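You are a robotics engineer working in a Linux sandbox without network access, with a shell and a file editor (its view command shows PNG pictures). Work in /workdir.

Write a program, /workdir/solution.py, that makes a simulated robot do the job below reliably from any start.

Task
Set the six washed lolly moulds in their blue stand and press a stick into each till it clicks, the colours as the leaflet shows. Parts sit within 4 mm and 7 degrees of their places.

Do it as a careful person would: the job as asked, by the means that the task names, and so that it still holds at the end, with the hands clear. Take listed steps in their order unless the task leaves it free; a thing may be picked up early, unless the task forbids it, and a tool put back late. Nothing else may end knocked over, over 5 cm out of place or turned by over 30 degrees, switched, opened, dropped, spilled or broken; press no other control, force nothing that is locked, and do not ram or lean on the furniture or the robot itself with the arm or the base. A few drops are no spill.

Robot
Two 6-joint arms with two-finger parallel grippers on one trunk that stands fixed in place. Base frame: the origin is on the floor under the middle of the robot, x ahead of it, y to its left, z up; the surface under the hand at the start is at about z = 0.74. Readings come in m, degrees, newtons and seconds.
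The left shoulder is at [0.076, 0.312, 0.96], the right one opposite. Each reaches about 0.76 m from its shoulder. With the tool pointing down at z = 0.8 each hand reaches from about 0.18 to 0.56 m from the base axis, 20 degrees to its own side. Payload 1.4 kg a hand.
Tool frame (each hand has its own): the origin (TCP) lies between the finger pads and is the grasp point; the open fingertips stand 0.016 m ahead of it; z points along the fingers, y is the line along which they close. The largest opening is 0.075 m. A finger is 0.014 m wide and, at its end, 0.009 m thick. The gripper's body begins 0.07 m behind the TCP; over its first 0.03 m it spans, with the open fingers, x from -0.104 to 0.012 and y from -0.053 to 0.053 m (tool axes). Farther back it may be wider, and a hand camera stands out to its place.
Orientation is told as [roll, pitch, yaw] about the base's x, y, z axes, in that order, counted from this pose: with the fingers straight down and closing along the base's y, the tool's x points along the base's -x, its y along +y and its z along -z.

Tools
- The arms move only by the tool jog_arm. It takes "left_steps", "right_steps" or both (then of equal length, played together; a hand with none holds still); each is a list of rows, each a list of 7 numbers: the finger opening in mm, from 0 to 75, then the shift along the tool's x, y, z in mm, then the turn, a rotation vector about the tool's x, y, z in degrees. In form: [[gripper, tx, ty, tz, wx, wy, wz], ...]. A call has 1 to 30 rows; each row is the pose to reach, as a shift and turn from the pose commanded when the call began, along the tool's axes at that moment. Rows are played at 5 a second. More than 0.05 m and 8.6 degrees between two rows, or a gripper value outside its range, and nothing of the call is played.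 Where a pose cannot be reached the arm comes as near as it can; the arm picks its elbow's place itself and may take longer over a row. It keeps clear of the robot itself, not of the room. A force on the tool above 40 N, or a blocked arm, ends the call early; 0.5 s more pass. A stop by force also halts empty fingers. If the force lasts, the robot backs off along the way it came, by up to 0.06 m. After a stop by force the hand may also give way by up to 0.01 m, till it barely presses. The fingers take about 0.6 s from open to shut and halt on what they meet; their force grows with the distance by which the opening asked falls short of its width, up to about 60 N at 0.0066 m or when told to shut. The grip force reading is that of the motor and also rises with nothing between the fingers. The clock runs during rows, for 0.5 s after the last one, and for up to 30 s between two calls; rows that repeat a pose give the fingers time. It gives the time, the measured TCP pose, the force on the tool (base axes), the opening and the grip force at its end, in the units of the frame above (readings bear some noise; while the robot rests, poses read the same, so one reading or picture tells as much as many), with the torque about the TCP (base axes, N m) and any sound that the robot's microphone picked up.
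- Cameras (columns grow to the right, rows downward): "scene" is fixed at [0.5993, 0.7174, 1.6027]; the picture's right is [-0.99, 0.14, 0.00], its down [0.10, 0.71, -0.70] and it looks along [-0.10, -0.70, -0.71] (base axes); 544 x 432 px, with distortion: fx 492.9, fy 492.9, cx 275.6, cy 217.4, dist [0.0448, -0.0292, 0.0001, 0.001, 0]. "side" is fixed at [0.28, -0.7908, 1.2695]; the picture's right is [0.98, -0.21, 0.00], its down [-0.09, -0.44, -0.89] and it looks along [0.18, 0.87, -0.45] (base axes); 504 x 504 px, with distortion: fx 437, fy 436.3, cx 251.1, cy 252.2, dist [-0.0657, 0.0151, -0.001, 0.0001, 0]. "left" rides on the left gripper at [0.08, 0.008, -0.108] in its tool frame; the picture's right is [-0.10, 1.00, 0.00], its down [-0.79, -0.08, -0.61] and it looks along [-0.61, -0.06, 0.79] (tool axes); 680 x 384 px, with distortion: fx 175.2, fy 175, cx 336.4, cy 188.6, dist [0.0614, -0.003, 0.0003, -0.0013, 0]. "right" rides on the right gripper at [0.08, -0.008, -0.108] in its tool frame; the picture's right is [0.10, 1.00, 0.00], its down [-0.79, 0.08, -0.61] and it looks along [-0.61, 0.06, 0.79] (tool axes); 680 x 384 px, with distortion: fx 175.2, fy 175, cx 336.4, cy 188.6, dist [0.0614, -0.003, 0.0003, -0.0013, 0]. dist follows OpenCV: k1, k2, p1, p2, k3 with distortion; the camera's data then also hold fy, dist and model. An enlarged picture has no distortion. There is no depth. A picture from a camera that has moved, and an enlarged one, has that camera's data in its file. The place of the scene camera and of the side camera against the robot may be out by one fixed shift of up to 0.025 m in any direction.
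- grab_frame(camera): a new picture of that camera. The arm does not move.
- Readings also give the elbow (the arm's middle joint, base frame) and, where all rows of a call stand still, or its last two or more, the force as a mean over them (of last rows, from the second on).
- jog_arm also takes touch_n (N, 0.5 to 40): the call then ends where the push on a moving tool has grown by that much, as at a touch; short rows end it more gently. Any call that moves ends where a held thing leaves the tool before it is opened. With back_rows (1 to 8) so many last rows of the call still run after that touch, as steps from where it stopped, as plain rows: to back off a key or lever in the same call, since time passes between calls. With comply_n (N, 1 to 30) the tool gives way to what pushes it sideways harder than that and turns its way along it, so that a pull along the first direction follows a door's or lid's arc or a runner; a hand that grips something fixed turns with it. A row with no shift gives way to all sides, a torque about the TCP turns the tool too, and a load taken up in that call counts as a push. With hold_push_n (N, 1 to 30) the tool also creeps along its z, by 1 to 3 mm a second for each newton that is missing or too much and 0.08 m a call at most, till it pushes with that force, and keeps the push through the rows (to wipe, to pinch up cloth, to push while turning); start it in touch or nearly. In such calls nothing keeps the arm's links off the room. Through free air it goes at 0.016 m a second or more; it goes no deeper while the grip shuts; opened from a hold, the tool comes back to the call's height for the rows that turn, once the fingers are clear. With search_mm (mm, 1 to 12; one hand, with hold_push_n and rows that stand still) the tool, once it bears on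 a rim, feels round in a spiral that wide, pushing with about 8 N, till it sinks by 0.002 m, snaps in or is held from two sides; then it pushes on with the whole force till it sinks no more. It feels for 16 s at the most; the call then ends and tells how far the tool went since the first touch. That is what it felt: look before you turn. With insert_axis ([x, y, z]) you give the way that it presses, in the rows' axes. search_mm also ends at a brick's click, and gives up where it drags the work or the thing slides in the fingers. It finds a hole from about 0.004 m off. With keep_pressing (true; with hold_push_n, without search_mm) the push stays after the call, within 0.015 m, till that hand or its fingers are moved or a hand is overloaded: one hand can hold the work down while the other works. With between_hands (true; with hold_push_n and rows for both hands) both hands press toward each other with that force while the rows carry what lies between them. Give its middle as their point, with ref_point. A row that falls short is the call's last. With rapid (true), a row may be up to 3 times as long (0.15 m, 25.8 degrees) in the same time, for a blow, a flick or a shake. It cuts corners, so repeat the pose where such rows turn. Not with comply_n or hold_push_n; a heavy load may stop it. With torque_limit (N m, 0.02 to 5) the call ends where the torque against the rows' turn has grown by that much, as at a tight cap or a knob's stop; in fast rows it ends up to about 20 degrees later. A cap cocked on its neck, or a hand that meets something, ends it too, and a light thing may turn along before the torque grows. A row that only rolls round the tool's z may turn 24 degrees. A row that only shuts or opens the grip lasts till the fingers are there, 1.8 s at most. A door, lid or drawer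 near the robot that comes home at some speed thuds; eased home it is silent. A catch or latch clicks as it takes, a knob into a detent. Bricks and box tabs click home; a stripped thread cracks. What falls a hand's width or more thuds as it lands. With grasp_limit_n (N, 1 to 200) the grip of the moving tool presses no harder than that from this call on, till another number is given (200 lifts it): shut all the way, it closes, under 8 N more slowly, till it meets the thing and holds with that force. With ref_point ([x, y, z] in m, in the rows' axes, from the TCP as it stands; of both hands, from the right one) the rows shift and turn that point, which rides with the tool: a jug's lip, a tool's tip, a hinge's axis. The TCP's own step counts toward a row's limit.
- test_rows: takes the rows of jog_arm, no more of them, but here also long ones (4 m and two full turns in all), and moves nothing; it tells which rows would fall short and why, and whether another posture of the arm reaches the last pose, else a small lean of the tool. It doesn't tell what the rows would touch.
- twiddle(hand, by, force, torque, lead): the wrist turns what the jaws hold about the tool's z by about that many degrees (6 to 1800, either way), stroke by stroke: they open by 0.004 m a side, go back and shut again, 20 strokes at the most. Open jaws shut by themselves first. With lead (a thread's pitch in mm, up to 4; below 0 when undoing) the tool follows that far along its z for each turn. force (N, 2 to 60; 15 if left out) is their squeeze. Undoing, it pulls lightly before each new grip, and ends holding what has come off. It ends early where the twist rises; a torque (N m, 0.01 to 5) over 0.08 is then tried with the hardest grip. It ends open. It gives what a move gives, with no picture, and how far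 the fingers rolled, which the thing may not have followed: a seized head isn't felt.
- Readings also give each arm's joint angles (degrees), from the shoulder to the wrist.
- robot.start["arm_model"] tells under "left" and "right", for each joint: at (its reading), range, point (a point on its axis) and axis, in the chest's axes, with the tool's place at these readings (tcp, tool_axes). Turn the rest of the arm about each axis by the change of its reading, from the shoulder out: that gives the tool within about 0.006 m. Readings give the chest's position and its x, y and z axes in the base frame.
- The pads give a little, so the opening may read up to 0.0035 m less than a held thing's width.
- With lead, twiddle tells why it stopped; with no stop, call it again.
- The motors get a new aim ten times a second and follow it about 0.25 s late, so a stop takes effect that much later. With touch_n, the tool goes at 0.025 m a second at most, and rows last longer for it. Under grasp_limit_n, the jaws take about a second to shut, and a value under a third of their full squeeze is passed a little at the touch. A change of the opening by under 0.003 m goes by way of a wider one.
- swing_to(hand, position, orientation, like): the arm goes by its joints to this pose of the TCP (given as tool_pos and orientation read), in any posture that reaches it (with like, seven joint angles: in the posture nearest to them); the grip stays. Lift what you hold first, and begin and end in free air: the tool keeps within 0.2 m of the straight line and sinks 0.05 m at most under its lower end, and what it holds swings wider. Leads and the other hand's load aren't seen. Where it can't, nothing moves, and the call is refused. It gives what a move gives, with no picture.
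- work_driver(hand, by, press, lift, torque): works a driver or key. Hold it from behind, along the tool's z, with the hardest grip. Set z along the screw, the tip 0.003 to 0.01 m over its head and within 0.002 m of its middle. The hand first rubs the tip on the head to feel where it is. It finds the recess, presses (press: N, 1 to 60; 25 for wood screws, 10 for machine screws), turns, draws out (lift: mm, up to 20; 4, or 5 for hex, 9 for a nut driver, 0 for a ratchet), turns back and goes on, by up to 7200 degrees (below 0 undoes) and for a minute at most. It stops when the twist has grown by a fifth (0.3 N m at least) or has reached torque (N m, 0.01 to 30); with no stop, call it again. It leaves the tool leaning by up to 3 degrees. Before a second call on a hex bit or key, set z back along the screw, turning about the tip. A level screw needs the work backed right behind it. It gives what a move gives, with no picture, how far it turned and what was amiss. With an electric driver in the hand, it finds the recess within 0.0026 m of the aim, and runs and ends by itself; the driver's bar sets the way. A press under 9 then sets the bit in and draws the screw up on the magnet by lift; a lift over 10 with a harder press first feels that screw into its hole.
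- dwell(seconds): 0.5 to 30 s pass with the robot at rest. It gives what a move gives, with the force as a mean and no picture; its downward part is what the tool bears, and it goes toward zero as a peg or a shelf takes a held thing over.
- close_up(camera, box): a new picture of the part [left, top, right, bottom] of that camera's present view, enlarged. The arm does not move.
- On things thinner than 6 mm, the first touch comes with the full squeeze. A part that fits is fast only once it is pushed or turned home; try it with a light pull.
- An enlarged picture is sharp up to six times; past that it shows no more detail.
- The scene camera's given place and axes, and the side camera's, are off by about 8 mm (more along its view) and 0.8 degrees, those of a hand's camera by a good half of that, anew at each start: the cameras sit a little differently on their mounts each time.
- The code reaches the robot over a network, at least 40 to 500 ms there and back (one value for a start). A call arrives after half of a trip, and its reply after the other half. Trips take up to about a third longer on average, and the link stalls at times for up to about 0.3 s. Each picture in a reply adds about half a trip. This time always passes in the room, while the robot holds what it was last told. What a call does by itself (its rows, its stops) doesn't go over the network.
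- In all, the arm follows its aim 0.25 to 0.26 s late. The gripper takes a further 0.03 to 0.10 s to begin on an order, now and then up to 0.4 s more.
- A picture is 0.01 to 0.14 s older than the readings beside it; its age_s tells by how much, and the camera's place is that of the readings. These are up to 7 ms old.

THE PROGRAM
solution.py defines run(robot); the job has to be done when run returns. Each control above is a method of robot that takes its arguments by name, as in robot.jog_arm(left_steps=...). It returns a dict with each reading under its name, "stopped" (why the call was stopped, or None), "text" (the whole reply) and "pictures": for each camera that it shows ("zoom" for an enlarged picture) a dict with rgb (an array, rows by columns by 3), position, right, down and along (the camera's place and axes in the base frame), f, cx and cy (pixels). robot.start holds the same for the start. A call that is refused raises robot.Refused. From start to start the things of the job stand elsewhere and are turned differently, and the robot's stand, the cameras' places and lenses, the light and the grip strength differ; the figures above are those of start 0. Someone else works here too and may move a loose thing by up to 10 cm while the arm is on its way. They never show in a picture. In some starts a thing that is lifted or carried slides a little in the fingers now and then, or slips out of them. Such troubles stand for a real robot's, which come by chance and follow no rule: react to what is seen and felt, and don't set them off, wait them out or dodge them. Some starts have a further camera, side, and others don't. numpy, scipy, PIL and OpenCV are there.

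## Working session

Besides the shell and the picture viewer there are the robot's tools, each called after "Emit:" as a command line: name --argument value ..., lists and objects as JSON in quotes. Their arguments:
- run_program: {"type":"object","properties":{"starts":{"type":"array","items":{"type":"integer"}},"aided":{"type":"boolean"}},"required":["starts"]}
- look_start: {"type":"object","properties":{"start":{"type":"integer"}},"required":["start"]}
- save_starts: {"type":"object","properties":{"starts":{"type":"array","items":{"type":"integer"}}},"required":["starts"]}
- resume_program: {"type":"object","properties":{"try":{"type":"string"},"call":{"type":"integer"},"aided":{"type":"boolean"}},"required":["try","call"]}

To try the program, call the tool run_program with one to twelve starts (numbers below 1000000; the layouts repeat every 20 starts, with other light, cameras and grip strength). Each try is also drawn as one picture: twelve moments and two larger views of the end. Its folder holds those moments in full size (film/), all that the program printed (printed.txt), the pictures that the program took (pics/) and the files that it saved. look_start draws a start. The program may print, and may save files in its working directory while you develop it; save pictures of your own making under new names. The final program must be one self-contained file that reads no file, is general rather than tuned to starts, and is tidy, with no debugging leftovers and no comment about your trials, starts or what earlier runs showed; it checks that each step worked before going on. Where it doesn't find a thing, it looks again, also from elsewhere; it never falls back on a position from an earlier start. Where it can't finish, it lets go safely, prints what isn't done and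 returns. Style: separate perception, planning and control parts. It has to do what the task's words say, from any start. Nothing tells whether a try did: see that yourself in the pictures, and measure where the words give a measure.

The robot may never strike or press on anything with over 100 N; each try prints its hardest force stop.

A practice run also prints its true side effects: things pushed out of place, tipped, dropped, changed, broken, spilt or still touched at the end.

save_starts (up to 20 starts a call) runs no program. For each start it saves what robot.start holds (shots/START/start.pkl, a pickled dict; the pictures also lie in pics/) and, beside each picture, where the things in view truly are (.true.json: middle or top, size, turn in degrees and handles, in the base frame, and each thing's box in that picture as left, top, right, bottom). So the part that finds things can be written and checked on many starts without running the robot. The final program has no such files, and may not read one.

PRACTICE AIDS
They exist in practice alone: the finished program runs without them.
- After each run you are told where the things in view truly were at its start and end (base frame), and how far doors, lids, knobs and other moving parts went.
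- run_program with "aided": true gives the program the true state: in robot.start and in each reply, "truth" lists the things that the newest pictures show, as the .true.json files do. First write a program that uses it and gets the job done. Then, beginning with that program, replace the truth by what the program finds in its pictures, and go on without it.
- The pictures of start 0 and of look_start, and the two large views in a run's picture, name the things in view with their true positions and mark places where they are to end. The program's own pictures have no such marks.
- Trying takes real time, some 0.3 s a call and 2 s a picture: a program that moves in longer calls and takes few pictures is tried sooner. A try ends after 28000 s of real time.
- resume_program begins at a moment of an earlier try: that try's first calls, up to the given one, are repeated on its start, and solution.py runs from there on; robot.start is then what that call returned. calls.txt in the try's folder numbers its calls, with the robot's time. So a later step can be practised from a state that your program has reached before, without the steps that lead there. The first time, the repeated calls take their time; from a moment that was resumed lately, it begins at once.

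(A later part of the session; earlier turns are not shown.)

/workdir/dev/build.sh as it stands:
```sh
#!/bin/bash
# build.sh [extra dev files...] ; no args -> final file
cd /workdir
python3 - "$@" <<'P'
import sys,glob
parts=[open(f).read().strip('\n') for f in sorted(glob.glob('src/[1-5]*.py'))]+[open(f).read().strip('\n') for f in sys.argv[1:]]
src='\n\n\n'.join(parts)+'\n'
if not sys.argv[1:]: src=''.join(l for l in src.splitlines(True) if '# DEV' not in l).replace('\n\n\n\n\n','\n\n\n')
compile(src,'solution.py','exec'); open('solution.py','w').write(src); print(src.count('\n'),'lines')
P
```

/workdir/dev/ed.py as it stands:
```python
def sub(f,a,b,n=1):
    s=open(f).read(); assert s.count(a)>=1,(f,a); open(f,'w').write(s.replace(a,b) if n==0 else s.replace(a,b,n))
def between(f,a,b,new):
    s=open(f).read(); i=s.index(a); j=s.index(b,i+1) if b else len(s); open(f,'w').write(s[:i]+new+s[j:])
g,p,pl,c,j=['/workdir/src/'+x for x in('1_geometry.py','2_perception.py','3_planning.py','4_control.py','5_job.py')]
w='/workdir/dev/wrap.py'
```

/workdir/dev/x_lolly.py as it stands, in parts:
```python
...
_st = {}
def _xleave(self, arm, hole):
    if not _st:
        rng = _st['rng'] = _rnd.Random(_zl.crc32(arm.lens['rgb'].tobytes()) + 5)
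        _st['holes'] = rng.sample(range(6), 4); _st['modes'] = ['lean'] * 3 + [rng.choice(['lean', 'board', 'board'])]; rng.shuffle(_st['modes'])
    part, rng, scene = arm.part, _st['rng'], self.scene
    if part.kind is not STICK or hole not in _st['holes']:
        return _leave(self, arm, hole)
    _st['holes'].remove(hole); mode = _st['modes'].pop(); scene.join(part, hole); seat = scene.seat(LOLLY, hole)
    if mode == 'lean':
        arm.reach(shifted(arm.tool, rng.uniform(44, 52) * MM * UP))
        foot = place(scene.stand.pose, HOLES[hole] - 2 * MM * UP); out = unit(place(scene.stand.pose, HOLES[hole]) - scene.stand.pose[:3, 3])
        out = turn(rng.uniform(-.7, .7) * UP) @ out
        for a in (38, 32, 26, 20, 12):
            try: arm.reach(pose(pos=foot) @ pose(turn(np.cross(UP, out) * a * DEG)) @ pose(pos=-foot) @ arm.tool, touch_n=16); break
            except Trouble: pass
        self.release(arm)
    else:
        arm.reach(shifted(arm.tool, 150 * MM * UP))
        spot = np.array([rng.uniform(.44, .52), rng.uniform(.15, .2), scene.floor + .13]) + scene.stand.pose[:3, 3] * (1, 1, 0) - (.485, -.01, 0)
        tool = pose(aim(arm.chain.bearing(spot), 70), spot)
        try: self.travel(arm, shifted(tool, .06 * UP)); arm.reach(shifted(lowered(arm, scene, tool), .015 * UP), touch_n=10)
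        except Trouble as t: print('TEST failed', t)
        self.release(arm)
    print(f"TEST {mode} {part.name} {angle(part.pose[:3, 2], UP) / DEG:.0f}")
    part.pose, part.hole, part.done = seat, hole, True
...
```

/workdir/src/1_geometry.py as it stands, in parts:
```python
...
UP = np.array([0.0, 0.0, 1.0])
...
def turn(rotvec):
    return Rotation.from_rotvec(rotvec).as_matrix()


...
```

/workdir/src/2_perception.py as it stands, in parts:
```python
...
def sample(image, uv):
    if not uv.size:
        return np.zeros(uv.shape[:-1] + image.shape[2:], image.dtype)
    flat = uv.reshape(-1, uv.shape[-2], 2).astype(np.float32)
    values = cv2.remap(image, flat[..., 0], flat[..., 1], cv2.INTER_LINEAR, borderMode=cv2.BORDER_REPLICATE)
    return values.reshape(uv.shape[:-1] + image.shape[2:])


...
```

```bash
cd /workdir; PYTHONPATH=dev python3 - <<'E'
from ed import *
x='dev/x_lolly.py'
sub(x,"rng.uniform(44, 52)","rng.uniform(51, 56)")
sub(x,"for a in (38, 32, 26, 20, 12):","for a in (46, 40, 34, 28, 20):")
sub(x,"out = turn(rng.uniform(-.7, .7) * UP) @ out","out = turn(rng.uniform(-.5, .5) * UP) @ np.array([0, np.sign(out[1]), 0])")
sub(x,"_st['holes'] = rng.sample(range(6), 4); _st['modes'] = ['lean'] * 3 + [rng.choice(['lean', 'board', 'board'])]","_st['holes'] = rng.sample((0, 2, 3, 5), 3); _st['modes'] = ['lean'] * 2 + [rng.choice(['lean', 'board', 'board'])]")
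E
dev/build.sh dev/x_lolly.py dev/wrap.py
```

```text
2095 lines
```

Emit:
run_program --starts '[102,105,106,107,108,109]' --aided true

```text
start 102: the program ran to its end; ended at 1467 s after 693 calls; force stops 0; side effects: none; picture: runs/038_start102/film.png
truly, at the start (base frame, m): lolly mould middle [0.583, 0.325, 0.771], turned -90.0 degrees; lolly mould middle [0.583, 0.25, 0.771], turned -90.0 degrees; lolly mould middle [0.583, 0.175, 0.771], turned -90.0 degrees; lolly mould middle [0.413, 0.325, 0.771], turned -90.0 degrees; lolly mould middle [0.413, 0.25, 0.771], turned -90.0 degrees; lolly mould middle [0.413, 0.175, 0.771], turned -90.0 degrees; lolly stick middle [0.405, -0.31, 0.802], turned -90.0 degrees; lolly stick middle [0.405, -0.21, 0.802], turned -90.0 degrees; lolly stick middle [0.485, -0.31, 0.802], turned -90.0 degrees; lolly stick middle [0.565, -0.21, 0.802], turned -90.0 degrees; lolly stick middle [0.565, -0.31, 0.802], turned -90.0 degrees; lolly stick middle [0.485, -0.21, 0.802], turned -90.0 degrees; mould stand middle [0.485, -0.01, 0.783], turned -90.0 degrees; wooden draining board middle [0.505, -0.01, 0.771], turned -90.0 degrees
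truly, at the end (base frame, m): lolly mould middle [0.451, 0.053, 0.804], turned 175.0 degrees; lolly mould middle [0.451, -0.08, 0.807], turned 137.0 degrees; lolly mould middle [0.521, -0.014, 0.806], turned 135.0 degrees; lolly mould middle [0.45, -0.013, 0.806], turned 134.0 degrees; lolly mould middle [0.523, 0.054, 0.804], turned 135.0 degrees; lolly mould middle [0.521, -0.082, 0.808], turned -17.0 degrees; lolly stick middle [0.523, 0.055, 0.84], turned -92.0 degrees; lolly stick middle [0.521, -0.013, 0.841], turned -86.0 degrees; lolly stick middle [0.521, -0.081, 0.843], turned 166.0 degrees; lolly stick middle [0.451, 0.054, 0.84], turned -87.0 degrees; lolly stick middle [0.45, -0.012, 0.841], turned -79.0 degrees; lolly stick middle [0.451, -0.079, 0.843], turned -61.0 degrees
[303] TEST lean purple lolly 46
[348] TEST lean red lolly 0
[413] front left stick: a pose is out of the right arm's reach
[485] back right lolly: no loose purple lolly was found
[519] back right lolly: no loose purple lolly was found
[553] back right lolly: no loose purple lolly was found
[587] back right lolly: no loose purple lolly was found
[620] back right lolly: no loose purple lolly was found
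[638] back right lolly: the left arm was stopped: stopped in row 3 (left hand): the force on the tool changed by as much as was asked; the commanded pose now lies on the row's line, as far along as the tool got
[649] back right lolly: the right arm was stopped: stopped in row 3 (right hand): the force on the tool changed by as much as was asked; the commanded pose now lies on the row's line, as far along as the tool got
[693] All six moulds stand with their sticks clicked in.

start 105: the program ran to its end; ended at 861 s after 475 calls; force stops 0; side effects: none; picture: runs/038_start105/film.png
truly, at the start (base frame, m): lolly mould middle [0.583, 0.325, 0.771], turned -90.0 degrees; lolly mould middle [0.583, 0.25, 0.771], turned -90.0 degrees; lolly mould middle [0.583, 0.175, 0.771], turned -90.0 degrees; lolly mould middle [0.413, 0.325, 0.771], turned -90.0 degrees; lolly mould middle [0.413, 0.25, 0.771], turned -90.0 degrees; lolly mould middle [0.413, 0.175, 0.771], turned -90.0 degrees; lolly stick middle [0.405, -0.31, 0.802], turned -90.0 degrees; lolly stick middle [0.405, -0.21, 0.802], turned -90.0 degrees; lolly stick middle [0.485, -0.31, 0.802], turned -90.0 degrees; lolly stick middle [0.565, -0.21, 0.802], turned -90.0 degrees; lolly stick middle [0.565, -0.31, 0.802], turned -90.0 degrees; lolly stick middle [0.485, -0.21, 0.802], turned -90.0 degrees
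truly, at the end (base frame, m): lolly mould middle [0.448, 0.056, 0.803], turned 135.0 degrees; lolly mould middle [0.45, -0.076, 0.803], turned 155.0 degrees; lolly mould middle [0.52, -0.009, 0.803], turned 93.0 degrees; lolly mould middle [0.45, -0.008, 0.803], turned 134.0 degrees; lolly mould middle [0.522, 0.056, 0.803], turned 131.0 degrees; lolly mould middle [0.523, -0.078, 0.803], turned -78.0 degrees; lolly stick middle [0.522, 0.056, 0.838], turned -22.0 degrees; lolly stick middle [0.52, -0.009, 0.838], turned -96.0 degrees; lolly stick middle [0.523, -0.078, 0.838], turned 90.0 degrees; lolly stick middle [0.448, 0.056, 0.838], turned -83.0 degrees; lolly stick middle [0.45, -0.008, 0.838], turned -77.0 degrees; lolly stick middle [0.45, -0.076, 0.838], turned -56.0 degrees
[182] front right mould: the white mould is not where it was expected
[312] TEST lean purple lolly 46
[382] TEST lean orange lolly 46
[431] TEST lean green lolly 0
[475] All six moulds stand with their sticks clicked in.

start 106: the program ran to its end; ended at 1034 s after 530 calls; force stops 0; side effects: none; picture: runs/038_start106/film.png
truly, at the start (base frame, m): lolly mould middle [0.583, 0.325, 0.771], turned -90.0 degrees; lolly mould middle [0.583, 0.25, 0.771], turned -90.0 degrees; lolly mould middle [0.583, 0.175, 0.771], turned -90.0 degrees; lolly mould middle [0.413, 0.325, 0.771], turned -90.0 degrees; lolly mould middle [0.413, 0.25, 0.771], turned -90.0 degrees; lolly mould middle [0.413, 0.175, 0.771], turned -90.0 degrees; lolly stick middle [0.405, -0.31, 0.802], turned -90.0 degrees; lolly stick middle [0.405, -0.21, 0.802], turned -90.0 degrees; lolly stick middle [0.485, -0.31, 0.802], turned -90.0 degrees; lolly stick middle [0.565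, -0.21, 0.802], turned -90.0 degrees; lolly stick middle [0.565, -0.31, 0.802], turned -90.0 degrees; lolly stick middle [0.485, -0.21, 0.802], turned -90.0 degrees
truly, at the end (base frame, m): lolly mould middle [0.451, 0.053, 0.805], turned -106.0 degrees; lolly mould middle [0.448, -0.079, 0.808], turned -106.0 degrees; lolly mould middle [0.522, -0.014, 0.806], turned 104.0 degrees; lolly mould middle [0.45, -0.015, 0.806], turned 164.0 degrees; lolly mould middle [0.519, 0.051, 0.804], turned -137.0 degrees; lolly mould middle [0.518, -0.081, 0.808], turned 132.0 degrees; lolly stick middle [0.52, 0.052, 0.84], turned -38.0 degrees; lolly stick middle [0.522, -0.013, 0.842], turned -108.0 degrees; lolly stick middle [0.519, -0.08, 0.844], turned -76.0 degrees; lolly stick middle [0.451, 0.054, 0.84], turned -38.0 degrees; lolly stick middle [0.45, -0.014, 0.842], turned -55.0 degrees; lolly stick middle [0.449, -0.078, 0.844], turned 52.0 degrees
[332] TEST lean red lolly 0
[358] TEST lean orange lolly 46
[407] front left stick: a pose is out of the right arm's reach
[449] front right lolly: no loose orange lolly was found
[483] front right lolly: no loose orange lolly was found
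[530] All six moulds stand with their sticks clicked in.

start 107: the program ran to its end; ended at 1346 s after 572 calls; force stops 0; side effects: none; picture: runs/038_start107/film.png
truly, at the start (base frame, m): lolly mould middle [0.583, 0.325, 0.771], turned -90.0 degrees; lolly mould middle [0.583, 0.25, 0.771], turned -90.0 degrees; lolly mould middle [0.583, 0.175, 0.771], turned -90.0 degrees; lolly mould middle [0.413, 0.325, 0.771], turned -90.0 degrees; lolly mould middle [0.413, 0.25, 0.771], turned -90.0 degrees; lolly mould middle [0.413, 0.175, 0.771], turned -90.0 degrees; lolly stick middle [0.405, -0.31, 0.802], turned -90.0 degrees; lolly stick middle [0.405, -0.21, 0.802], turned -90.0 degrees; lolly stick middle [0.485, -0.31, 0.802], turned -90.0 degrees; lolly stick middle [0.565, -0.21, 0.802], turned -90.0 degrees; lolly stick middle [0.565, -0.31, 0.802], turned -90.0 degrees; lolly stick middle [0.485, -0.21, 0.802], turned -90.0 degrees; mould stand middle [0.485, -0.01, 0.783], turned -90.0 degrees; wooden draining board middle [0.505, -0.01, 0.771], turned -90.0 degrees
truly, at the end (base frame, m): lolly mould middle [0.43, 0.049, 0.808], turned 139.0 degrees; lolly mould middle [0.441, -0.084, 0.809], turned 140.0 degrees; lolly mould middle [0.505, -0.012, 0.805], turned 165.0 degrees; lolly mould middle [0.433, -0.018, 0.808], turned 140.0 degrees; lolly mould middle [0.501, 0.056, 0.805], turned -132.0 degrees; lolly mould middle [0.496, 0.024, 0.837], turned -77.0 degrees; lolly stick middle [0.503, 0.056, 0.84], turned -4.0 degrees; lolly stick middle [0.507, -0.012, 0.841], turned -105.0 degrees; lolly stick middle [0.515, 0.134, 0.775], turned -127.0 degrees; lolly stick middle [0.432, 0.049, 0.844], turned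 -19.0 degrees; lolly stick middle [0.435, -0.018, 0.844], turned -56.0 degrees; lolly stick middle [0.443, -0.084, 0.844], turned -30.0 degrees
[137] back left mould: the white mould is not where it was expected
[308] TEST lean purple lolly 46
[351] back left stick: a pose is out of the right arm's reach
[370] front right stick: the orange stick has slid in the fingers
[383] TEST lean orange lolly 45
[465] back right lolly: the purple lolly is not where it was expected
[474] back right lolly: the purple lolly is not where it was expected
[484] back right lolly: the purple lolly is not where it was expected
[496] back right lolly: the purple lolly is not where it was expected
[521] back right lolly: the fingers did not close on the purple lolly
[562] back right stick: the seat for the purple stick is not where it was expected
[572] Not done: back right mould, back right stick

start 108: the program ran to its end; ended at 1005 s after 528 calls; force stops 0; side effects: none; picture: runs/038_start108/film.png
truly, at the start (base frame, m): lolly mould middle [0.583, 0.325, 0.771], turned -90.0 degrees; lolly mould middle [0.583, 0.25, 0.771], turned -90.0 degrees; lolly mould middle [0.583, 0.175, 0.771], turned -90.0 degrees; lolly mould middle [0.413, 0.325, 0.771], turned -90.0 degrees; lolly mould middle [0.413, 0.25, 0.771], turned -90.0 degrees; lolly mould middle [0.413, 0.175, 0.771], turned -90.0 degrees; lolly stick middle [0.405, -0.31, 0.802], turned -90.0 degrees; lolly stick middle [0.405, -0.21, 0.802], turned -90.0 degrees; lolly stick middle [0.485, -0.31, 0.802], turned -90.0 degrees; lolly stick middle [0.565, -0.21, 0.802], turned -90.0 degrees; lolly stick middle [0.565, -0.31, 0.802], turned -90.0 degrees; lolly stick middle [0.485, -0.21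, 0.802], turned -90.0 degrees
truly, at the end (base frame, m): lolly mould middle [0.445, 0.055, 0.809], turned 167.0 degrees; lolly mould middle [0.451, -0.079, 0.809], turned 137.0 degrees; lolly mould middle [0.522, -0.012, 0.809], turned -135.0 degrees; lolly mould middle [0.45, -0.015, 0.809], turned 169.0 degrees; lolly mould middle [0.517, 0.056, 0.809], turned -162.0 degrees; lolly mould middle [0.524, -0.078, 0.809], turned -178.0 degrees; lolly stick middle [0.517, 0.056, 0.844], turned -70.0 degrees; lolly stick middle [0.522, -0.012, 0.844], turned -102.0 degrees; lolly stick middle [0.524, -0.078, 0.844], turned 25.0 degrees; lolly stick middle [0.445, 0.055, 0.844], turned -61.0 degrees; lolly stick middle [0.45, -0.015, 0.844], turned -59.0 degrees; lolly stick middle [0.451, -0.079, 0.844], turned -66.0 degrees
[303] back right stick: a pose is out of the right arm's reach
[379] TEST lean orange lolly 45
[430] TEST lean green lolly 0
[448] back right lolly: the left arm was stopped: stopped in row 10 (left hand): the held thing left the tool; the commanded pose is now the measured one
[484] back right lolly: no loose purple lolly was found
[528] All six moulds stand with their sticks clicked in.

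start 109: the program ran to its end; ended at 1298 s after 599 calls; force stops 1, the hardest at 40 N; side effects: none; picture: runs/038_start109/film.png
truly, at the start (base frame, m): lolly mould middle [0.583, 0.325, 0.771], turned -90.0 degrees; lolly mould middle [0.583, 0.25, 0.771], turned -90.0 degrees; lolly mould middle [0.583, 0.175, 0.771], turned -90.0 degrees; lolly mould middle [0.413, 0.325, 0.771], turned -90.0 degrees; lolly mould middle [0.413, 0.25, 0.771], turned -90.0 degrees; lolly mould middle [0.413, 0.175, 0.771], turned -90.0 degrees; lolly stick middle [0.405, -0.31, 0.802], turned -90.0 degrees; lolly stick middle [0.405, -0.21, 0.802], turned -90.0 degrees; lolly stick middle [0.485, -0.31, 0.802], turned -90.0 degrees; lolly stick middle [0.565, -0.21, 0.802], turned -90.0 degrees; lolly stick middle [0.565, -0.31, 0.802], turned -90.0 degrees; lolly stick middle [0.485, -0.21, 0.802], turned -90.0 degrees
truly, at the end (base frame, m): lolly mould middle [0.447, 0.055, 0.803], turned 166.0 degrees; lolly mould middle [0.451, -0.131, 0.824], turned 139.0 degrees; lolly mould middle [0.52, -0.013, 0.803], turned 135.0 degrees; lolly mould middle [0.45, -0.011, 0.803], turned 131.0 degrees; lolly mould middle [0.523, 0.054, 0.803], turned 135.0 degrees; lolly mould middle [0.519, -0.078, 0.803], turned 135.0 degrees; lolly stick middle [0.523, 0.054, 0.838], turned -65.0 degrees; lolly stick middle [0.52, -0.013, 0.838], turned -100.0 degrees; lolly stick middle [0.519, -0.078, 0.838], turned -77.0 degrees; lolly stick middle [0.447, 0.055, 0.838], turned -55.0 degrees; lolly stick middle [0.45, -0.011, 0.838], turned -68.0 degrees; lolly stick middle [0.448, -0.15, 0.794], turned 39.0 degrees
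[270] TEST lean purple lolly 46
[341] TEST lean orange lolly 46
[394] TEST lean green lolly 0
[427] front right lolly: no loose orange lolly was found
[461] front right lolly: no loose orange lolly was found
[495] front right lolly: no loose orange lolly was found
[529] front right lolly: no loose orange lolly was found
[562] front right lolly: no loose orange lolly was found
[596] front right lolly: no loose orange lolly was found
[599] Not done: front right lolly
```

```bash
cd /workdir; cp solution_031.py solution.py; for s in 102 105 106 107 108 109; do echo "== $s"; grep -E "found .* lolly|pop|thud" runs/038_start$s/trace.txt | cut -c1-90 | head -8; done
```

```text
== 102
[424] found green lolly [0.511 0.237 0.766] [0.64  0.768 0.016] False
[628] found purple lolly [ 0.447 -0.168  0.763] [ 0.947 -0.321  0.009] False
== 105
[435] found purple lolly [ 0.583 -0.154  0.772] [-0.677 -0.735 -0.038] False
== 106
[416] found seated green lolly 3 [ 2.3 -1.4  1.7 -1.2  0.5  0.9]
[485] found orange lolly [ 0.422 -0.169  0.766] [ 0.965 -0.263  0.004] False
== 107
[307] reply right None pop 0.0345 [-0.8  0.7  2.8] [ 0.497 -0.148  0.874] []
[353] reply right None thud 0.0125 [-5.7 -6.9 -1.5] [0.454 0.233 0.914] []
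[435] found red lolly [0.481 0.225 0.829] [ 0.012 -0.009  1.   ] False
[458] found purple lolly [ 0.488 -0.049  0.831] [-0.661  0.677  0.324] False
[468] found purple lolly [ 0.485 -0.042  0.83 ] [ 0.357 -0.064 -0.932] False
[477] found purple lolly [ 0.481 -0.056  0.841] [-0.054  0.812 -0.582] False
[489] found purple lolly [ 0.483 -0.043  0.831] [ 0.042  0.965 -0.26 ] False
[505] found purple lolly [ 0.482 -0.062  0.83 ] [-0.182  0.88  -0.439] False
== 108
[434] found purple lolly [0.431 0.128 0.766] [-0.753 -0.653  0.084] False
[489] found purple lolly [0.48  0.186 0.768] [0.883 0.465 0.07 ] False
== 109
```

```bash
cd /workdir && ls && wc -l src/* && cat dev/build.sh && diff <(cat solution.py) <(cat solution_031.py) | head
```

```text
dev
pics
runs
shots
solution.py
solution_015.py
solution_018.py
solution_019.py
solution_023.py
solution_026.py
solution_031.py
src
src_008
src_014
src_017
src_019
src_023
src_026
src_031
start0
view
  483 src/1_geometry.py
  415 src/2_perception.py
  382 src/3_planning.py
  190 src/4_control.py
  530 src/5_job.py
 2000 total
#!/bin/bash
# build.sh [extra dev files...] ; no args -> final file
cd /workdir
python3 - "$@" <<'P'
import sys,glob
parts=[open(f).read().strip('\n') for f in sorted(glob.glob('src/[1-5]*.py'))]+[open(f).read().strip('\n') for f in sys.argv[1:]]
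src='\n\n\n'.join(parts)+'\n'
if not sys.argv[1:]: src=''.join(l for l in src.splitlines(True) if '# DEV' not in l).replace('\n\n\n\n\n','\n\n\n')
compile(src,'solution.py','exec'); open('solution.py','w').write(src); print(src.count('\n'),'lines')
P
```

```bash
cd /workdir && cat src/5_job.py
```

```text
# ======================================================================================
# The job
# ======================================================================================

HOLE_NAMES = [f"{row} {side}" for row, side in product(("back", "front"), ("left", "middle", "right"))]
STAND_SPOTS = ((0.46, 0.08), (0.46, 0.25), (0.56, 0.0), (0.36, 0.1), (0.46, -0.05))
SEARCH_SPOTS = ((0.48, 0.25), (0.48, -0.25), (0.48, 0.0), (0.6, 0.14), (0.6, -0.14), (0.34, 0.14), (0.34, -0.14),
                (0.40, 0.42), (0.40, -0.42), (0.58, 0.38), (0.58, -0.38))
CALIBRATION_VIEWS = ((0.13, 0, 45, 0), (0.15, 25, 30, 45), (0.15, -25, 35, -45), (0.20, 0, 15, 0))
OTHER_SIDES = (0, 35, -35, 60, -60)
ATTEMPTS = 10
ROUNDS = 3
TOUCH = 20
PULL = 12 * MM
STAND_PLAY = 4 * MM
STAND_RANGE = 0.15
ARM_RANGE = 0.7


def dg(A, B): return (gap(A, B) / np.r_[[MM] * 3, [DEG] * 3]).round(1)  # DEV


class Unavailable(Trouble):
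    """A part is nowhere to be seen, or no hand can get at it."""


class Job:
    def __init__(self, robot):
        self.arms = left, right = Arm(robot, "left"), Arm(robot, "right")
        left.partner, right.partner = right, left
        self.scene = Scene([arm.chain.points[0] for arm in self.arms])
        self.last_seen = []
        self.failed_grasps = []
        self.attempt = 0

    # ---- getting about ----

    @property
    def holder(self):
        return next((arm for arm in self.arms if arm.part), None)

    def nearest_arm(self, point):
        return min(self.arms, key=lambda arm: np.linalg.norm(arm.chain.points[0] - point))

    def travel(self, arm, goal):
        route = plan_route(arm, self.scene, goal, arm.partner.carried(arm.partner.tool))
        if route is None:
            raise Trouble(f"the {arm.side} arm has no clear way")
        arm.travel(route)

    def park(self, arm):
        goal = plan_park(arm)
        if np.linalg.norm(arm.tool[:3, 3] - goal[:3, 3]) > 0.06:
            self.travel(arm, goal)

    def go_alone(self, arm, goal):
        """Travel with the other arm out of the way."""
        self.park(arm.partner)
        self.travel(arm, goal)

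    def face(self, arm, target, distance, *attitude):
        """Bring a hand's camera to face the target. Tells whether it could."""
        goal = plan_view(arm, self.scene, target, distance, *attitude)
        if goal is not None:
            self.go_alone(arm, goal)
            if arm.opening != WIDE_OPEN and not arm.part:
                arm.set_fingers(WIDE_OPEN)
        return goal is not None

    # ---- getting to know the room ----

    def screens(self, arm, *without):
        return self.scene.bodies(*without) + hand_bodies(arm.partner.width, arm.partner.tool)

    def first_sight(self, arm):
        """Find the fingers and then the stand in a hand's camera."""
        side, fingers_found = np.sign(arm.chain.points[0, 1]), False
        for x, y in STAND_SPOTS:
            if self.face(arm, np.array([x, side * y, SURFACE_HEIGHT]), 0.26, 0, 10):
                arm.gains = white_balance(arm.look().image)
                fingers_found = fingers_found or arm.find_fingers()
                fit = fingers_found and find_stand(arm.look(place(arm.tool, grid((-0.1, 0.1), (-0.2, 0.2), (0.22,)))))
                if fit:
                    return fit
        raise Trouble(f"the {arm.side} camera found no {'stand' if fingers_found else 'fingers'}")

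    def learn_from(self, arm, distance, *attitude):
        """Calibrate an arm on one more view of the stand. Tells whether the stand was in its place."""
        stand = self.scene.stand
        if not self.face(arm, stand.pose[:3, 3], distance, *attitude):
            return False
        fit = locate_stand(arm.look(cloud([stand])), stand.pose, spread(8, 2), span=18 * MM)
        print("calib", arm.side, round(fit.support, 2), round(fit.seen, 2), dg(stand.pose, fit.pose))  # DEV
        if fit.good():
            arm.learn(fit, stand.pose)
        return fit.good()

    def calibrate(self):
        """Fit the errors of both arms to views of the stand, which has to stay in its place meanwhile."""
        for _ in range(3):
            self.scene.stand, counts = None, []
            for arm in self.arms:
                arm.chain.unlearn()
                fit = self.first_sight(arm)
                self.scene.stand = self.scene.stand or Body(STAND, aligned(fit.pose, UP))
                arm.learn(fit, self.scene.stand.pose)
                counts.append(sum(self.learn_from(arm, *view) for view in CALIBRATION_VIEWS))
            if min(counts) >= 3 and self.learn_from(self.arms[0], 0.12, -20, 60):
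                return
        raise Trouble("the arms could not be calibrated on the stand")

    def leaflet_views(self):
        """Pictures of what stands behind the work: wide ones, each followed by close ones of its blue patches."""
        for z, y in product((0.1, 0.03), (-0.1, 0.1, -0.3, 0.3)):
            target = np.array([0.82, y, self.scene.floor + z])
            arm = self.nearest_arm(target)
            if self.face(arm, target, 0.33, 0, 60):
                wide = arm.look(target + grid((0,), (-0.3, 0.3), (-0.22, 0.12)))
                yield wide
                for field in blue_fields(wide):
                    yield arm.look(np.array([wide.eye + 0.4 * wide.ray(pixel) for pixel in field[:, 0]]))

    def read_leaflet(self):
        for view in self.leaflet_views():
            self.scene.colours = read_plan(view)
            print("leaflet", self.scene.colours)  # DEV
            if self.scene.colours:
                return
        raise Trouble("the leaflet could not be read")

    # ---- keeping track of the parts ----

    def forget(self, part):
        """Note that a part is no longer where it was thought to be."""
        self.scene.parts.remove(part)
        self.last_seen.insert(0, tuple(part.pose[:2, 3]))

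    def check_stand(self, arm, view):
        """Follow the stand if the picture shows it away from its place."""
        scene, screens = self.scene, self.screens(arm, self.scene.stand)
        known, holes = scene.stand.pose, scene.open_holes()
        fit = locate_stand(view, known, spread(2, 0.3), holes, screens)
        moved = np.linalg.norm(place(fit.pose, HOLES) - place(known, HOLES), axis=1).max()
        print("stand", round(moved / MM, 1), round(fit.support, 2), round(fit.seen, 2))  # DEV
        if fit.seen < 0.1 or (fit.good(0.75, 0.1) and moved < STAND_PLAY):
            return
        rough = locate_stand(view, known, spread(10, 1, 3, 2), holes, screens, 30 * MM).pose
        seated = [part for part in scene.parts if part.hole is not None]
        riding = [Body(part.shape, rough @ inverse(known) @ part.pose) for part in seated]
        fit = locate_stand(view, rough, spread(2, 0.3), holes, self.screens(arm, scene.stand, *seated) + riding)
        fit = fit if fit.good(0.8, 0.3) else find_stand(view, holes)
        if fit and fit.good(0.7) and within(known, fit.pose, STAND_RANGE, 10 * DEG):
            print("stand moved", gap(known, fit.pose), fit.support, fit.seen)  # DEV
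            scene.move_stand(fit.pose, [hand.part for hand in self.arms])

    def check_parts(self, arm, view, spot):
        """Correct the parts that are in plain sight round a spot, and forget those that are gone."""
        for part in list(self.scene.parts):
            away = np.linalg.norm((part.pose[:3, 3] - spot)[:2])
            if away < 0.13 and part is not arm.partner.part:
                fit = locate_part(view, part, self.screens(arm, part))
                print("check", part.name, round(fit.support, 2), round(fit.seen, 2), dg(part.pose, fit.pose))  # DEV
                if fit.seen > (0.3 if part.setbacks else 0.7) and fit.support < (0.35 if part.done else 0.6):
                    self.forget(part)
                elif fit.good(0.7, 0.7) and away < 0.05 and not part.done:
                    part.pose = fit.pose
                    if fit.bare:
                        self.scene.split(part)

    def find_missing(self, arm, view, spot, fallen):
        """Take up the missing parts that the picture shows in the stand's holes or round a spot."""
        scene = self.scene

        def in_area(point):
            return (np.linalg.norm((point - spot)[:2]) < 0.22 and
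                    np.linalg.norm((point - self.nearest_arm(point).chain.points[0])[:2]) < ARM_RANGE)

        for kind, colour, _ in scene.missing() if fallen else ():
            for hole in scene.free_seats(kind):
                done = kind is MOULD or scene.joined.get(hole) == colour
                part = Part(kind, colour, scene.seat(kind, hole), hole, done=done)
                fit = locate_part(view, part, self.screens(arm))
                if scene.lacks(colour) and fit.good(0.75, 0.6) and within(part.pose, fit.pose, 10 * MM, 15 * DEG):
                    print("found seated", part.name, hole, dg(part.pose, fit.pose))  # DEV
                    part.pose = part.pose if part.done else fit.pose
                    scene.parts.append(part)
        for kind, colour, count in scene.missing():
            found = find_parts(view, kind, colour, scene.floor, self.screens(arm), in_area, count, fallen)
            for part in found: print("found", part.name, place(inverse(scene.stand.pose), part.pose[:3, 3]) + (.485, -.01, .816), part.pose[:3, 2], part.racked)  # DEV
            scene.parts += found

    def survey(self, x, y, distance=0.24, fallen=True):
        """Look down on a spot, on each attempt from another side, and bring the scene there up to date."""
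        spot = np.array([x, y, self.scene.floor + 0.03])
        arm = self.holder.partner if self.holder else self.nearest_arm(spot)
        beyond = 0.03 * unit((spot - arm.chain.points[0]) * (1, 1, 0))
        if not self.face(arm, spot + beyond, distance, OTHER_SIDES[self.attempt % len(OTHER_SIDES)], 12):
            return
        view = arm.look(spot + grid((-0.15, 0.15), (-0.17, 0.17), (0,)))
        if np.linalg.norm((spot - self.scene.stand.pose[:3, 3])[:2]) < 0.1:
            self.check_stand(arm, view)
        self.check_parts(arm, view, spot)
        self.find_missing(arm, view, spot, fallen)

    def survey_stand(self):
        self.survey(*self.scene.stand.pose[:2, 3], 0.2)

    def search(self, colours, fallen=True):
        """Look over the table, first where a part went missing, until no part of these colours is missing."""
        spots, self.last_seen = self.last_seen[:2], []
        spots += (sorted(SEARCH_SPOTS, key=lambda spot: np.linalg.norm(np.subtract(spot, spots[0]))) if spots
                  else SEARCH_SPOTS)
        for x, y in spots:
            if any(map(self.scene.lacks, colours)):
                self.survey(x, y, fallen=fallen)

    def choose(self, kind, hole):
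        """The part that is next for a hole, freshly seen; None if that step turns out not to be due."""
        scene = self.scene
        colour = "white" if kind is MOULD else scene.colours[hole]
        if self.attempt:
            self.survey_stand()
        for _ in range(3):
            if self.last_seen or not scene.loose(colour):
                self.search([colour])
            if not scene.due(kind, hole):
                return None
            if not scene.loose(colour):
                raise Unavailable(f"no loose {colour} {kind.name} was found")
            part = scene.loose(colour)[0]
            self.survey(*part.pose[:2, 3], 0.18)
            if part in scene.parts and scene.due(kind, hole):
                return part
        raise Trouble(f"two looks do not agree on a {colour} {kind.name}")

    # ---- close looks ----

    def sight(self, arm, part):
        """Correct the pose of a part that the hand is about to grip."""
        view, screens, giver = arm.look(cloud([part])), self.screens(arm, part), arm.partner
        fit = locate_held(view, part, giver.tool, screens) if part is giver.part else locate_part(view, part, screens)
        print("sight", part.name, round(fit.support, 2), round(fit.seen, 2), dg(part.pose, fit.pose))  # DEV
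        if not fit.good():
            if part is not giver.part:
                self.forget(part)
                self.find_missing(arm, view, part.pose[:3, 3], fallen=True)
            raise Trouble(f"the {part.name} is not where it was expected")
        expected, part.pose = part.pose, fit.pose
        if part is giver.part and not within(expected, fit.pose, 10 * MM, 12 * DEG):
            giver.hold(part)
            raise Trouble(f"the {part.name} has slid in the fingers")

    def sight_held(self, arm, view):
        """Correct how the held part sits in the fingers. Tells whether it was seen."""
        part = arm.part
        fit = locate_held(view, part, arm.tool, self.screens(arm, part))
        print("held", part.name, round(fit.support, 2), round(fit.seen, 2), dg(part.pose, fit.pose))  # DEV
        if fit.good():
            part.pose = fit.pose
            arm.hold(part)
        if fit.bare:
            self.scene.split(part)
            raise Trouble(f"the {part.name} has come out of its mould")
        return fit.good()

    def look_at_hole(self, arm, hole, *also):
        region = place(self.scene.stand.pose, HOLES[hole] + grid((-0.06, 0.06), (-0.07, 0.07), (0, 0.05)))
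        return arm.look(np.vstack([region, cloud(also)]))

    def sight_seat(self, arm, view, kind, hole):
        """Where the picture shows the seat for a part: a hole of the stand, or the rim of the mould in it."""
        scene, mould = self.scene, self.scene.seated(MOULD, hole)
        if kind is STICK:
            fit = locate_part(view, mould, self.screens(arm, mould))
            print("mould", round(fit.support, 2), round(fit.seen, 2), dg(mould.pose, fit.pose))  # DEV
            return place(fit.pose, RIM_HEIGHT * UP) if fit.good() else None
        fit = locate_stand(view, scene.stand.pose, spread(2, 0.3), scene.open_holes(), self.screens(arm, scene.stand))
        print("stand", round(fit.support, 2), round(fit.seen, 2), dg(scene.stand.pose, fit.pose))  # DEV
        return place(fit.pose, seat_in_stand(kind, hole)) if fit.good(0.6, 0.1) else None

    # ---- handling ----

    def take(self, grasp, part):
        """From the stand-off, go round a part and grip it. If that fails, back off."""
        arm, start = grasp.arm, grasp.arm.tool
        try:
            for _ in range(3):
                self.sight(arm, part)
                start = backed(part.pose @ grasp.tool)
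                off = np.linalg.norm(gap(arm.tool, start)[:3])
                if off > 4 * MM:
                    arm.go(start)
                if off < 9 * MM:
                    break
            goal = part.pose @ grasp.tool
            arm.go(goal, touch_n=TOUCH)
            arm.settle(goal)
            arm.shut(gently=True)
            expected = 2 * part.shape.radius(grip_height(inverse(grasp.tool)))
            print("grip", arm.width, round(expected, 4), arm.force, dg(goal, arm.tool))  # DEV
            if not max(expected - 4.5 * MM, EMPTY) < arm.width < expected + 3 * MM:
                raise Trouble(f"the fingers did not close on the {part.name}")
        except Trouble:
            arm.set_fingers(grasp.opening)
            arm.back_off(start)
            raise
        arm.hold(part)

    def release(self, arm):
        """Open the fingers and draw the hand back."""
        opening = opening_for(arm.part.kind, grip_height(arm.grip))
        arm.part = None
        arm.set_fingers(opening)
        arm.back_off(arm.tool)

    def grip(self, part, hole):
        """Grip a loose part with the hand that suits, and give that arm."""
        grasp = plan_pick(self.arms, self.scene, part, hole, self.failed_grasps)
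        if grasp is None:
            part.setbacks += 1
            raise Unavailable(f"no hand can get at the {part.name}")
        arm, goal = grasp.arm, part.pose @ grasp.tool
        print("pick", part.name, arm.side, goal[:3, 2:].T.ravel())  # DEV
        arm.opening = grasp.opening
        try:
            self.go_alone(arm, backed(goal))
            self.take(grasp, part)
        except Trouble:
            if self.attempt or part in self.scene.parts:
                self.failed_grasps.append(goal)
            raise
        return arm

    def lift(self, arm):
        part = arm.part
        part.racked, part.hole = False, None
        arm.go(shifted(arm.tool, lift_of(part)), pace=0.4)

    def pass_on(self, giver, hole):
        taker, part = giver.partner, giver.part
        meeting = plan_meeting(giver, taker, self.scene, hole)
        if meeting is None:
            self.set_down(giver)
            raise Trouble(f"the hands cannot pass the {part.name}")
        offer, grasp = meeting
        print("meet", offer[:3, 2:].T.ravel(), (offer @ giver.grip @ grasp.tool)[:3, 2:].T.ravel())  # DEV
        self.go_alone(giver, offer)
        taker.opening = grasp.opening
        self.travel(taker, backed(part.pose @ grasp.tool))
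        self.take(grasp, part)
        self.release(giver)
        self.park(giver)

    def set_down(self, arm):
        """Lay the held part on a free place of the board or, failing that, on what is under the hand."""
        part, tool = arm.part, plan_set_down(arm, self.scene)
        if tool is None:
            tool = lowered(arm, self.scene, arm.tool)
        else:
            self.go_alone(arm, shifted(tool, 0.07 * UP))
        arm.reach(shifted(tool, -2 * MM * UP), touch_n=TOUCH / 2)
        self.release(arm)
        self.forget(part)

    def line_up(self, arm, hole):
        """Hold the part straight over its seat, and give the tool's pose for when it is in."""
        part = arm.part
        for _ in range(3):
            view = self.look_at_hole(arm, hole, part)
            if not self.sight_held(arm, view):
                raise Trouble(f"the {part.name} is not seen in the hand")
            self.check_stand(arm, view)
            seat = self.sight_seat(arm, view, part.kind, hole)
            if seat is None:
                self.survey_stand()
                raise Trouble(f"the seat for the {part.name} is not where it was expected")
            down = pose(aligned(part.pose, self.scene.stand.pose[:3, 2])[:3, :3], seat) @ inverse(arm.grip)
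            above = shifted(down, rise_of(part))
            if not within(arm.tool, above, 15 * MM, 8 * DEG):
                break
            close = within(arm.tool, above, 6 * MM, 4 * DEG)
            arm.go(above)
            if close:
                return down
        raise Trouble(f"the {part.name} has slid in the fingers")

    def holds_fast(self, arm, hole):
        """Pull the held stick up a little: whether its mould comes along. If it does, both are set back."""
        start, mould = arm.tool, self.scene.seated(MOULD, hole)
        arm.go(shifted(start, PULL * UP))
        view, screens = self.look_at_hole(arm, hole), self.screens(arm, mould)
        guesses = mould.pose, shifted(mould.pose, (arm.tool[2, 3] - start[2, 3]) * UP)
        stayed, came = (refine(view, mould.seen_shape, mould.colour, guess, spread(2, 1), screens) for guess in guesses)
        print("pull", stayed.support, came.support, came.seen)  # DEV
        fast = came.support > max(stayed.support, 0.5)
        if fast:
            arm.reach(start, touch_n=TOUCH / 2)
        return fast

    def press(self, arm, down, hole):
        """Push a stick home in small steps until it clicks."""
        for depth in (0, 2, 4, 6, 8):
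            reply = arm.reach(shifted(down, -depth * MM * UP), touch_n=TOUCH)
            print("press", depth, dg(down, arm.tool), arm.force)  # DEV
            if arm.snapped:
                return
            if reply["stopped"]:
                break
        if arm.has_lost or not self.holds_fast(arm, hole):
            raise Trouble(f"the {arm.part.name} did not click")

    def leave(self, arm, hole):
        """Let go of a part in its hole, and see that it sits there."""
        part = arm.part
        if part.kind is STICK:
            self.scene.join(part, hole)
        self.release(arm)
        part.pose, part.hole = self.scene.seat(part.kind, hole), hole
        view = self.look_at_hole(arm, hole)
        self.check_stand(arm, view)
        fit = locate_part(view, part, self.screens(arm, part))
        print("home", part.name, round(fit.support, 2), round(fit.seen, 2), dg(part.pose, fit.pose))  # DEV
        part.done = fit.good(0.55) and within(part.pose, fit.pose, 8 * MM, 7 * DEG)
        if not part.done:
            self.forget(part)
            raise Trouble(f"the {part.name} is not seated")

    def put(self, arm, seat, hole):
        part, rise = arm.part, rise_of(arm.part)
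        self.go_alone(arm, shifted(seat, rise) @ inverse(arm.grip))
        down = self.line_up(arm, hole)
        arm.snapped = False
        try:
            arm.go(shifted(down, 14 * MM * UP), touch_n=TOUCH)
            arm.settle(shifted(down, 14 * MM * UP))
            if part.kind is STICK:
                self.press(arm, down, hole)
            else:
                arm.reach(down, touch_n=TOUCH / 2)
                print("down", dg(down, arm.tool), arm.force)  # DEV
        except Trouble:
            if arm.has_lost:
                self.forget(part)
                self.release(arm)
            else:
                arm.reach(shifted(down, rise))
            raise
        self.leave(arm, hole)

    # ---- the whole ----

    def advance(self, kind, hole):
        """Bring a part home from wherever it is now."""
        if not self.holder:
            part = self.choose(kind, hole)
            if part is None:
                return
            arm = self.grip(part, hole)
            if part.hole == hole and self.holds_fast(arm, hole):
                return self.leave(arm, hole)
            self.lift(arm)
        for _ in range(3):
            seat = plan_put(self.holder, self.scene, hole)
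            if seat is not None:
                return self.put(self.holder, seat, hole)
            self.pass_on(self.holder, hole)
        raise Trouble(f"no hand can put the {kind.name} in")

    def note_losses(self):
        for arm in self.arms:
            if arm.part:
                arm.shut()
            if arm.has_lost:
                self.forget(arm.part)
                arm.part = None

    def fill(self, kind, hole):
        """Try for a hole until it is done. A part that keeps failing is put down and gripped anew."""
        self.failed_grasps, in_hand, unavailable = [], 0, 0
        for self.attempt in range(ATTEMPTS):
            if unavailable == 3 or not self.scene.due(kind, hole):
                break
            try:
                if in_hand >= 3:
                    self.set_down(self.holder)
                return self.advance(kind, hole)
            except Trouble as trouble:
                print(f"{HOLE_NAMES[hole]} {kind.name}: {trouble}")
                self.note_losses()
                in_hand = in_hand + 1 if self.holder else 0
                unavailable += isinstance(trouble, Unavailable)
        if self.holder:
            self.set_down(self.holder)

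    def do(self):
        self.calibrate()
        self.search(("white",) + STICK_COLOURS, fallen=False)
        self.scene.note_racks()
        self.scene.note_cradles()
        self.read_leaflet()
        for _ in range(ROUNDS):
            for kind, hole in product(KINDS, HOLE_ORDER):
                self.fill(kind, hole)
            self.attempt = 0
            self.survey_stand()
            if not self.scene.undone():
                return

    def finish(self):
        """Put down what is still held, take the hands away and tell what is not done."""
        try:
            self.note_losses()
            if self.holder:
                self.set_down(self.holder)
            for arm in self.arms:
                self.park(arm)
        except Trouble as trouble:
            print(f"Could not clear the hands: {trouble}")
        undone = [f"{HOLE_NAMES[hole]} {kind.name}" for kind, hole in self.scene.undone()]
        print(f"Not done: {', '.join(undone)}" if undone else "All six moulds stand with their sticks clicked in.")


def run(robot):
    job = Job(robot)
    try:
        job.do()
    except Exception as trouble:
        print('tb', _tb.format_exc())  # DEV
        print(f"Stopped: {trouble}")
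    job.finish()
```

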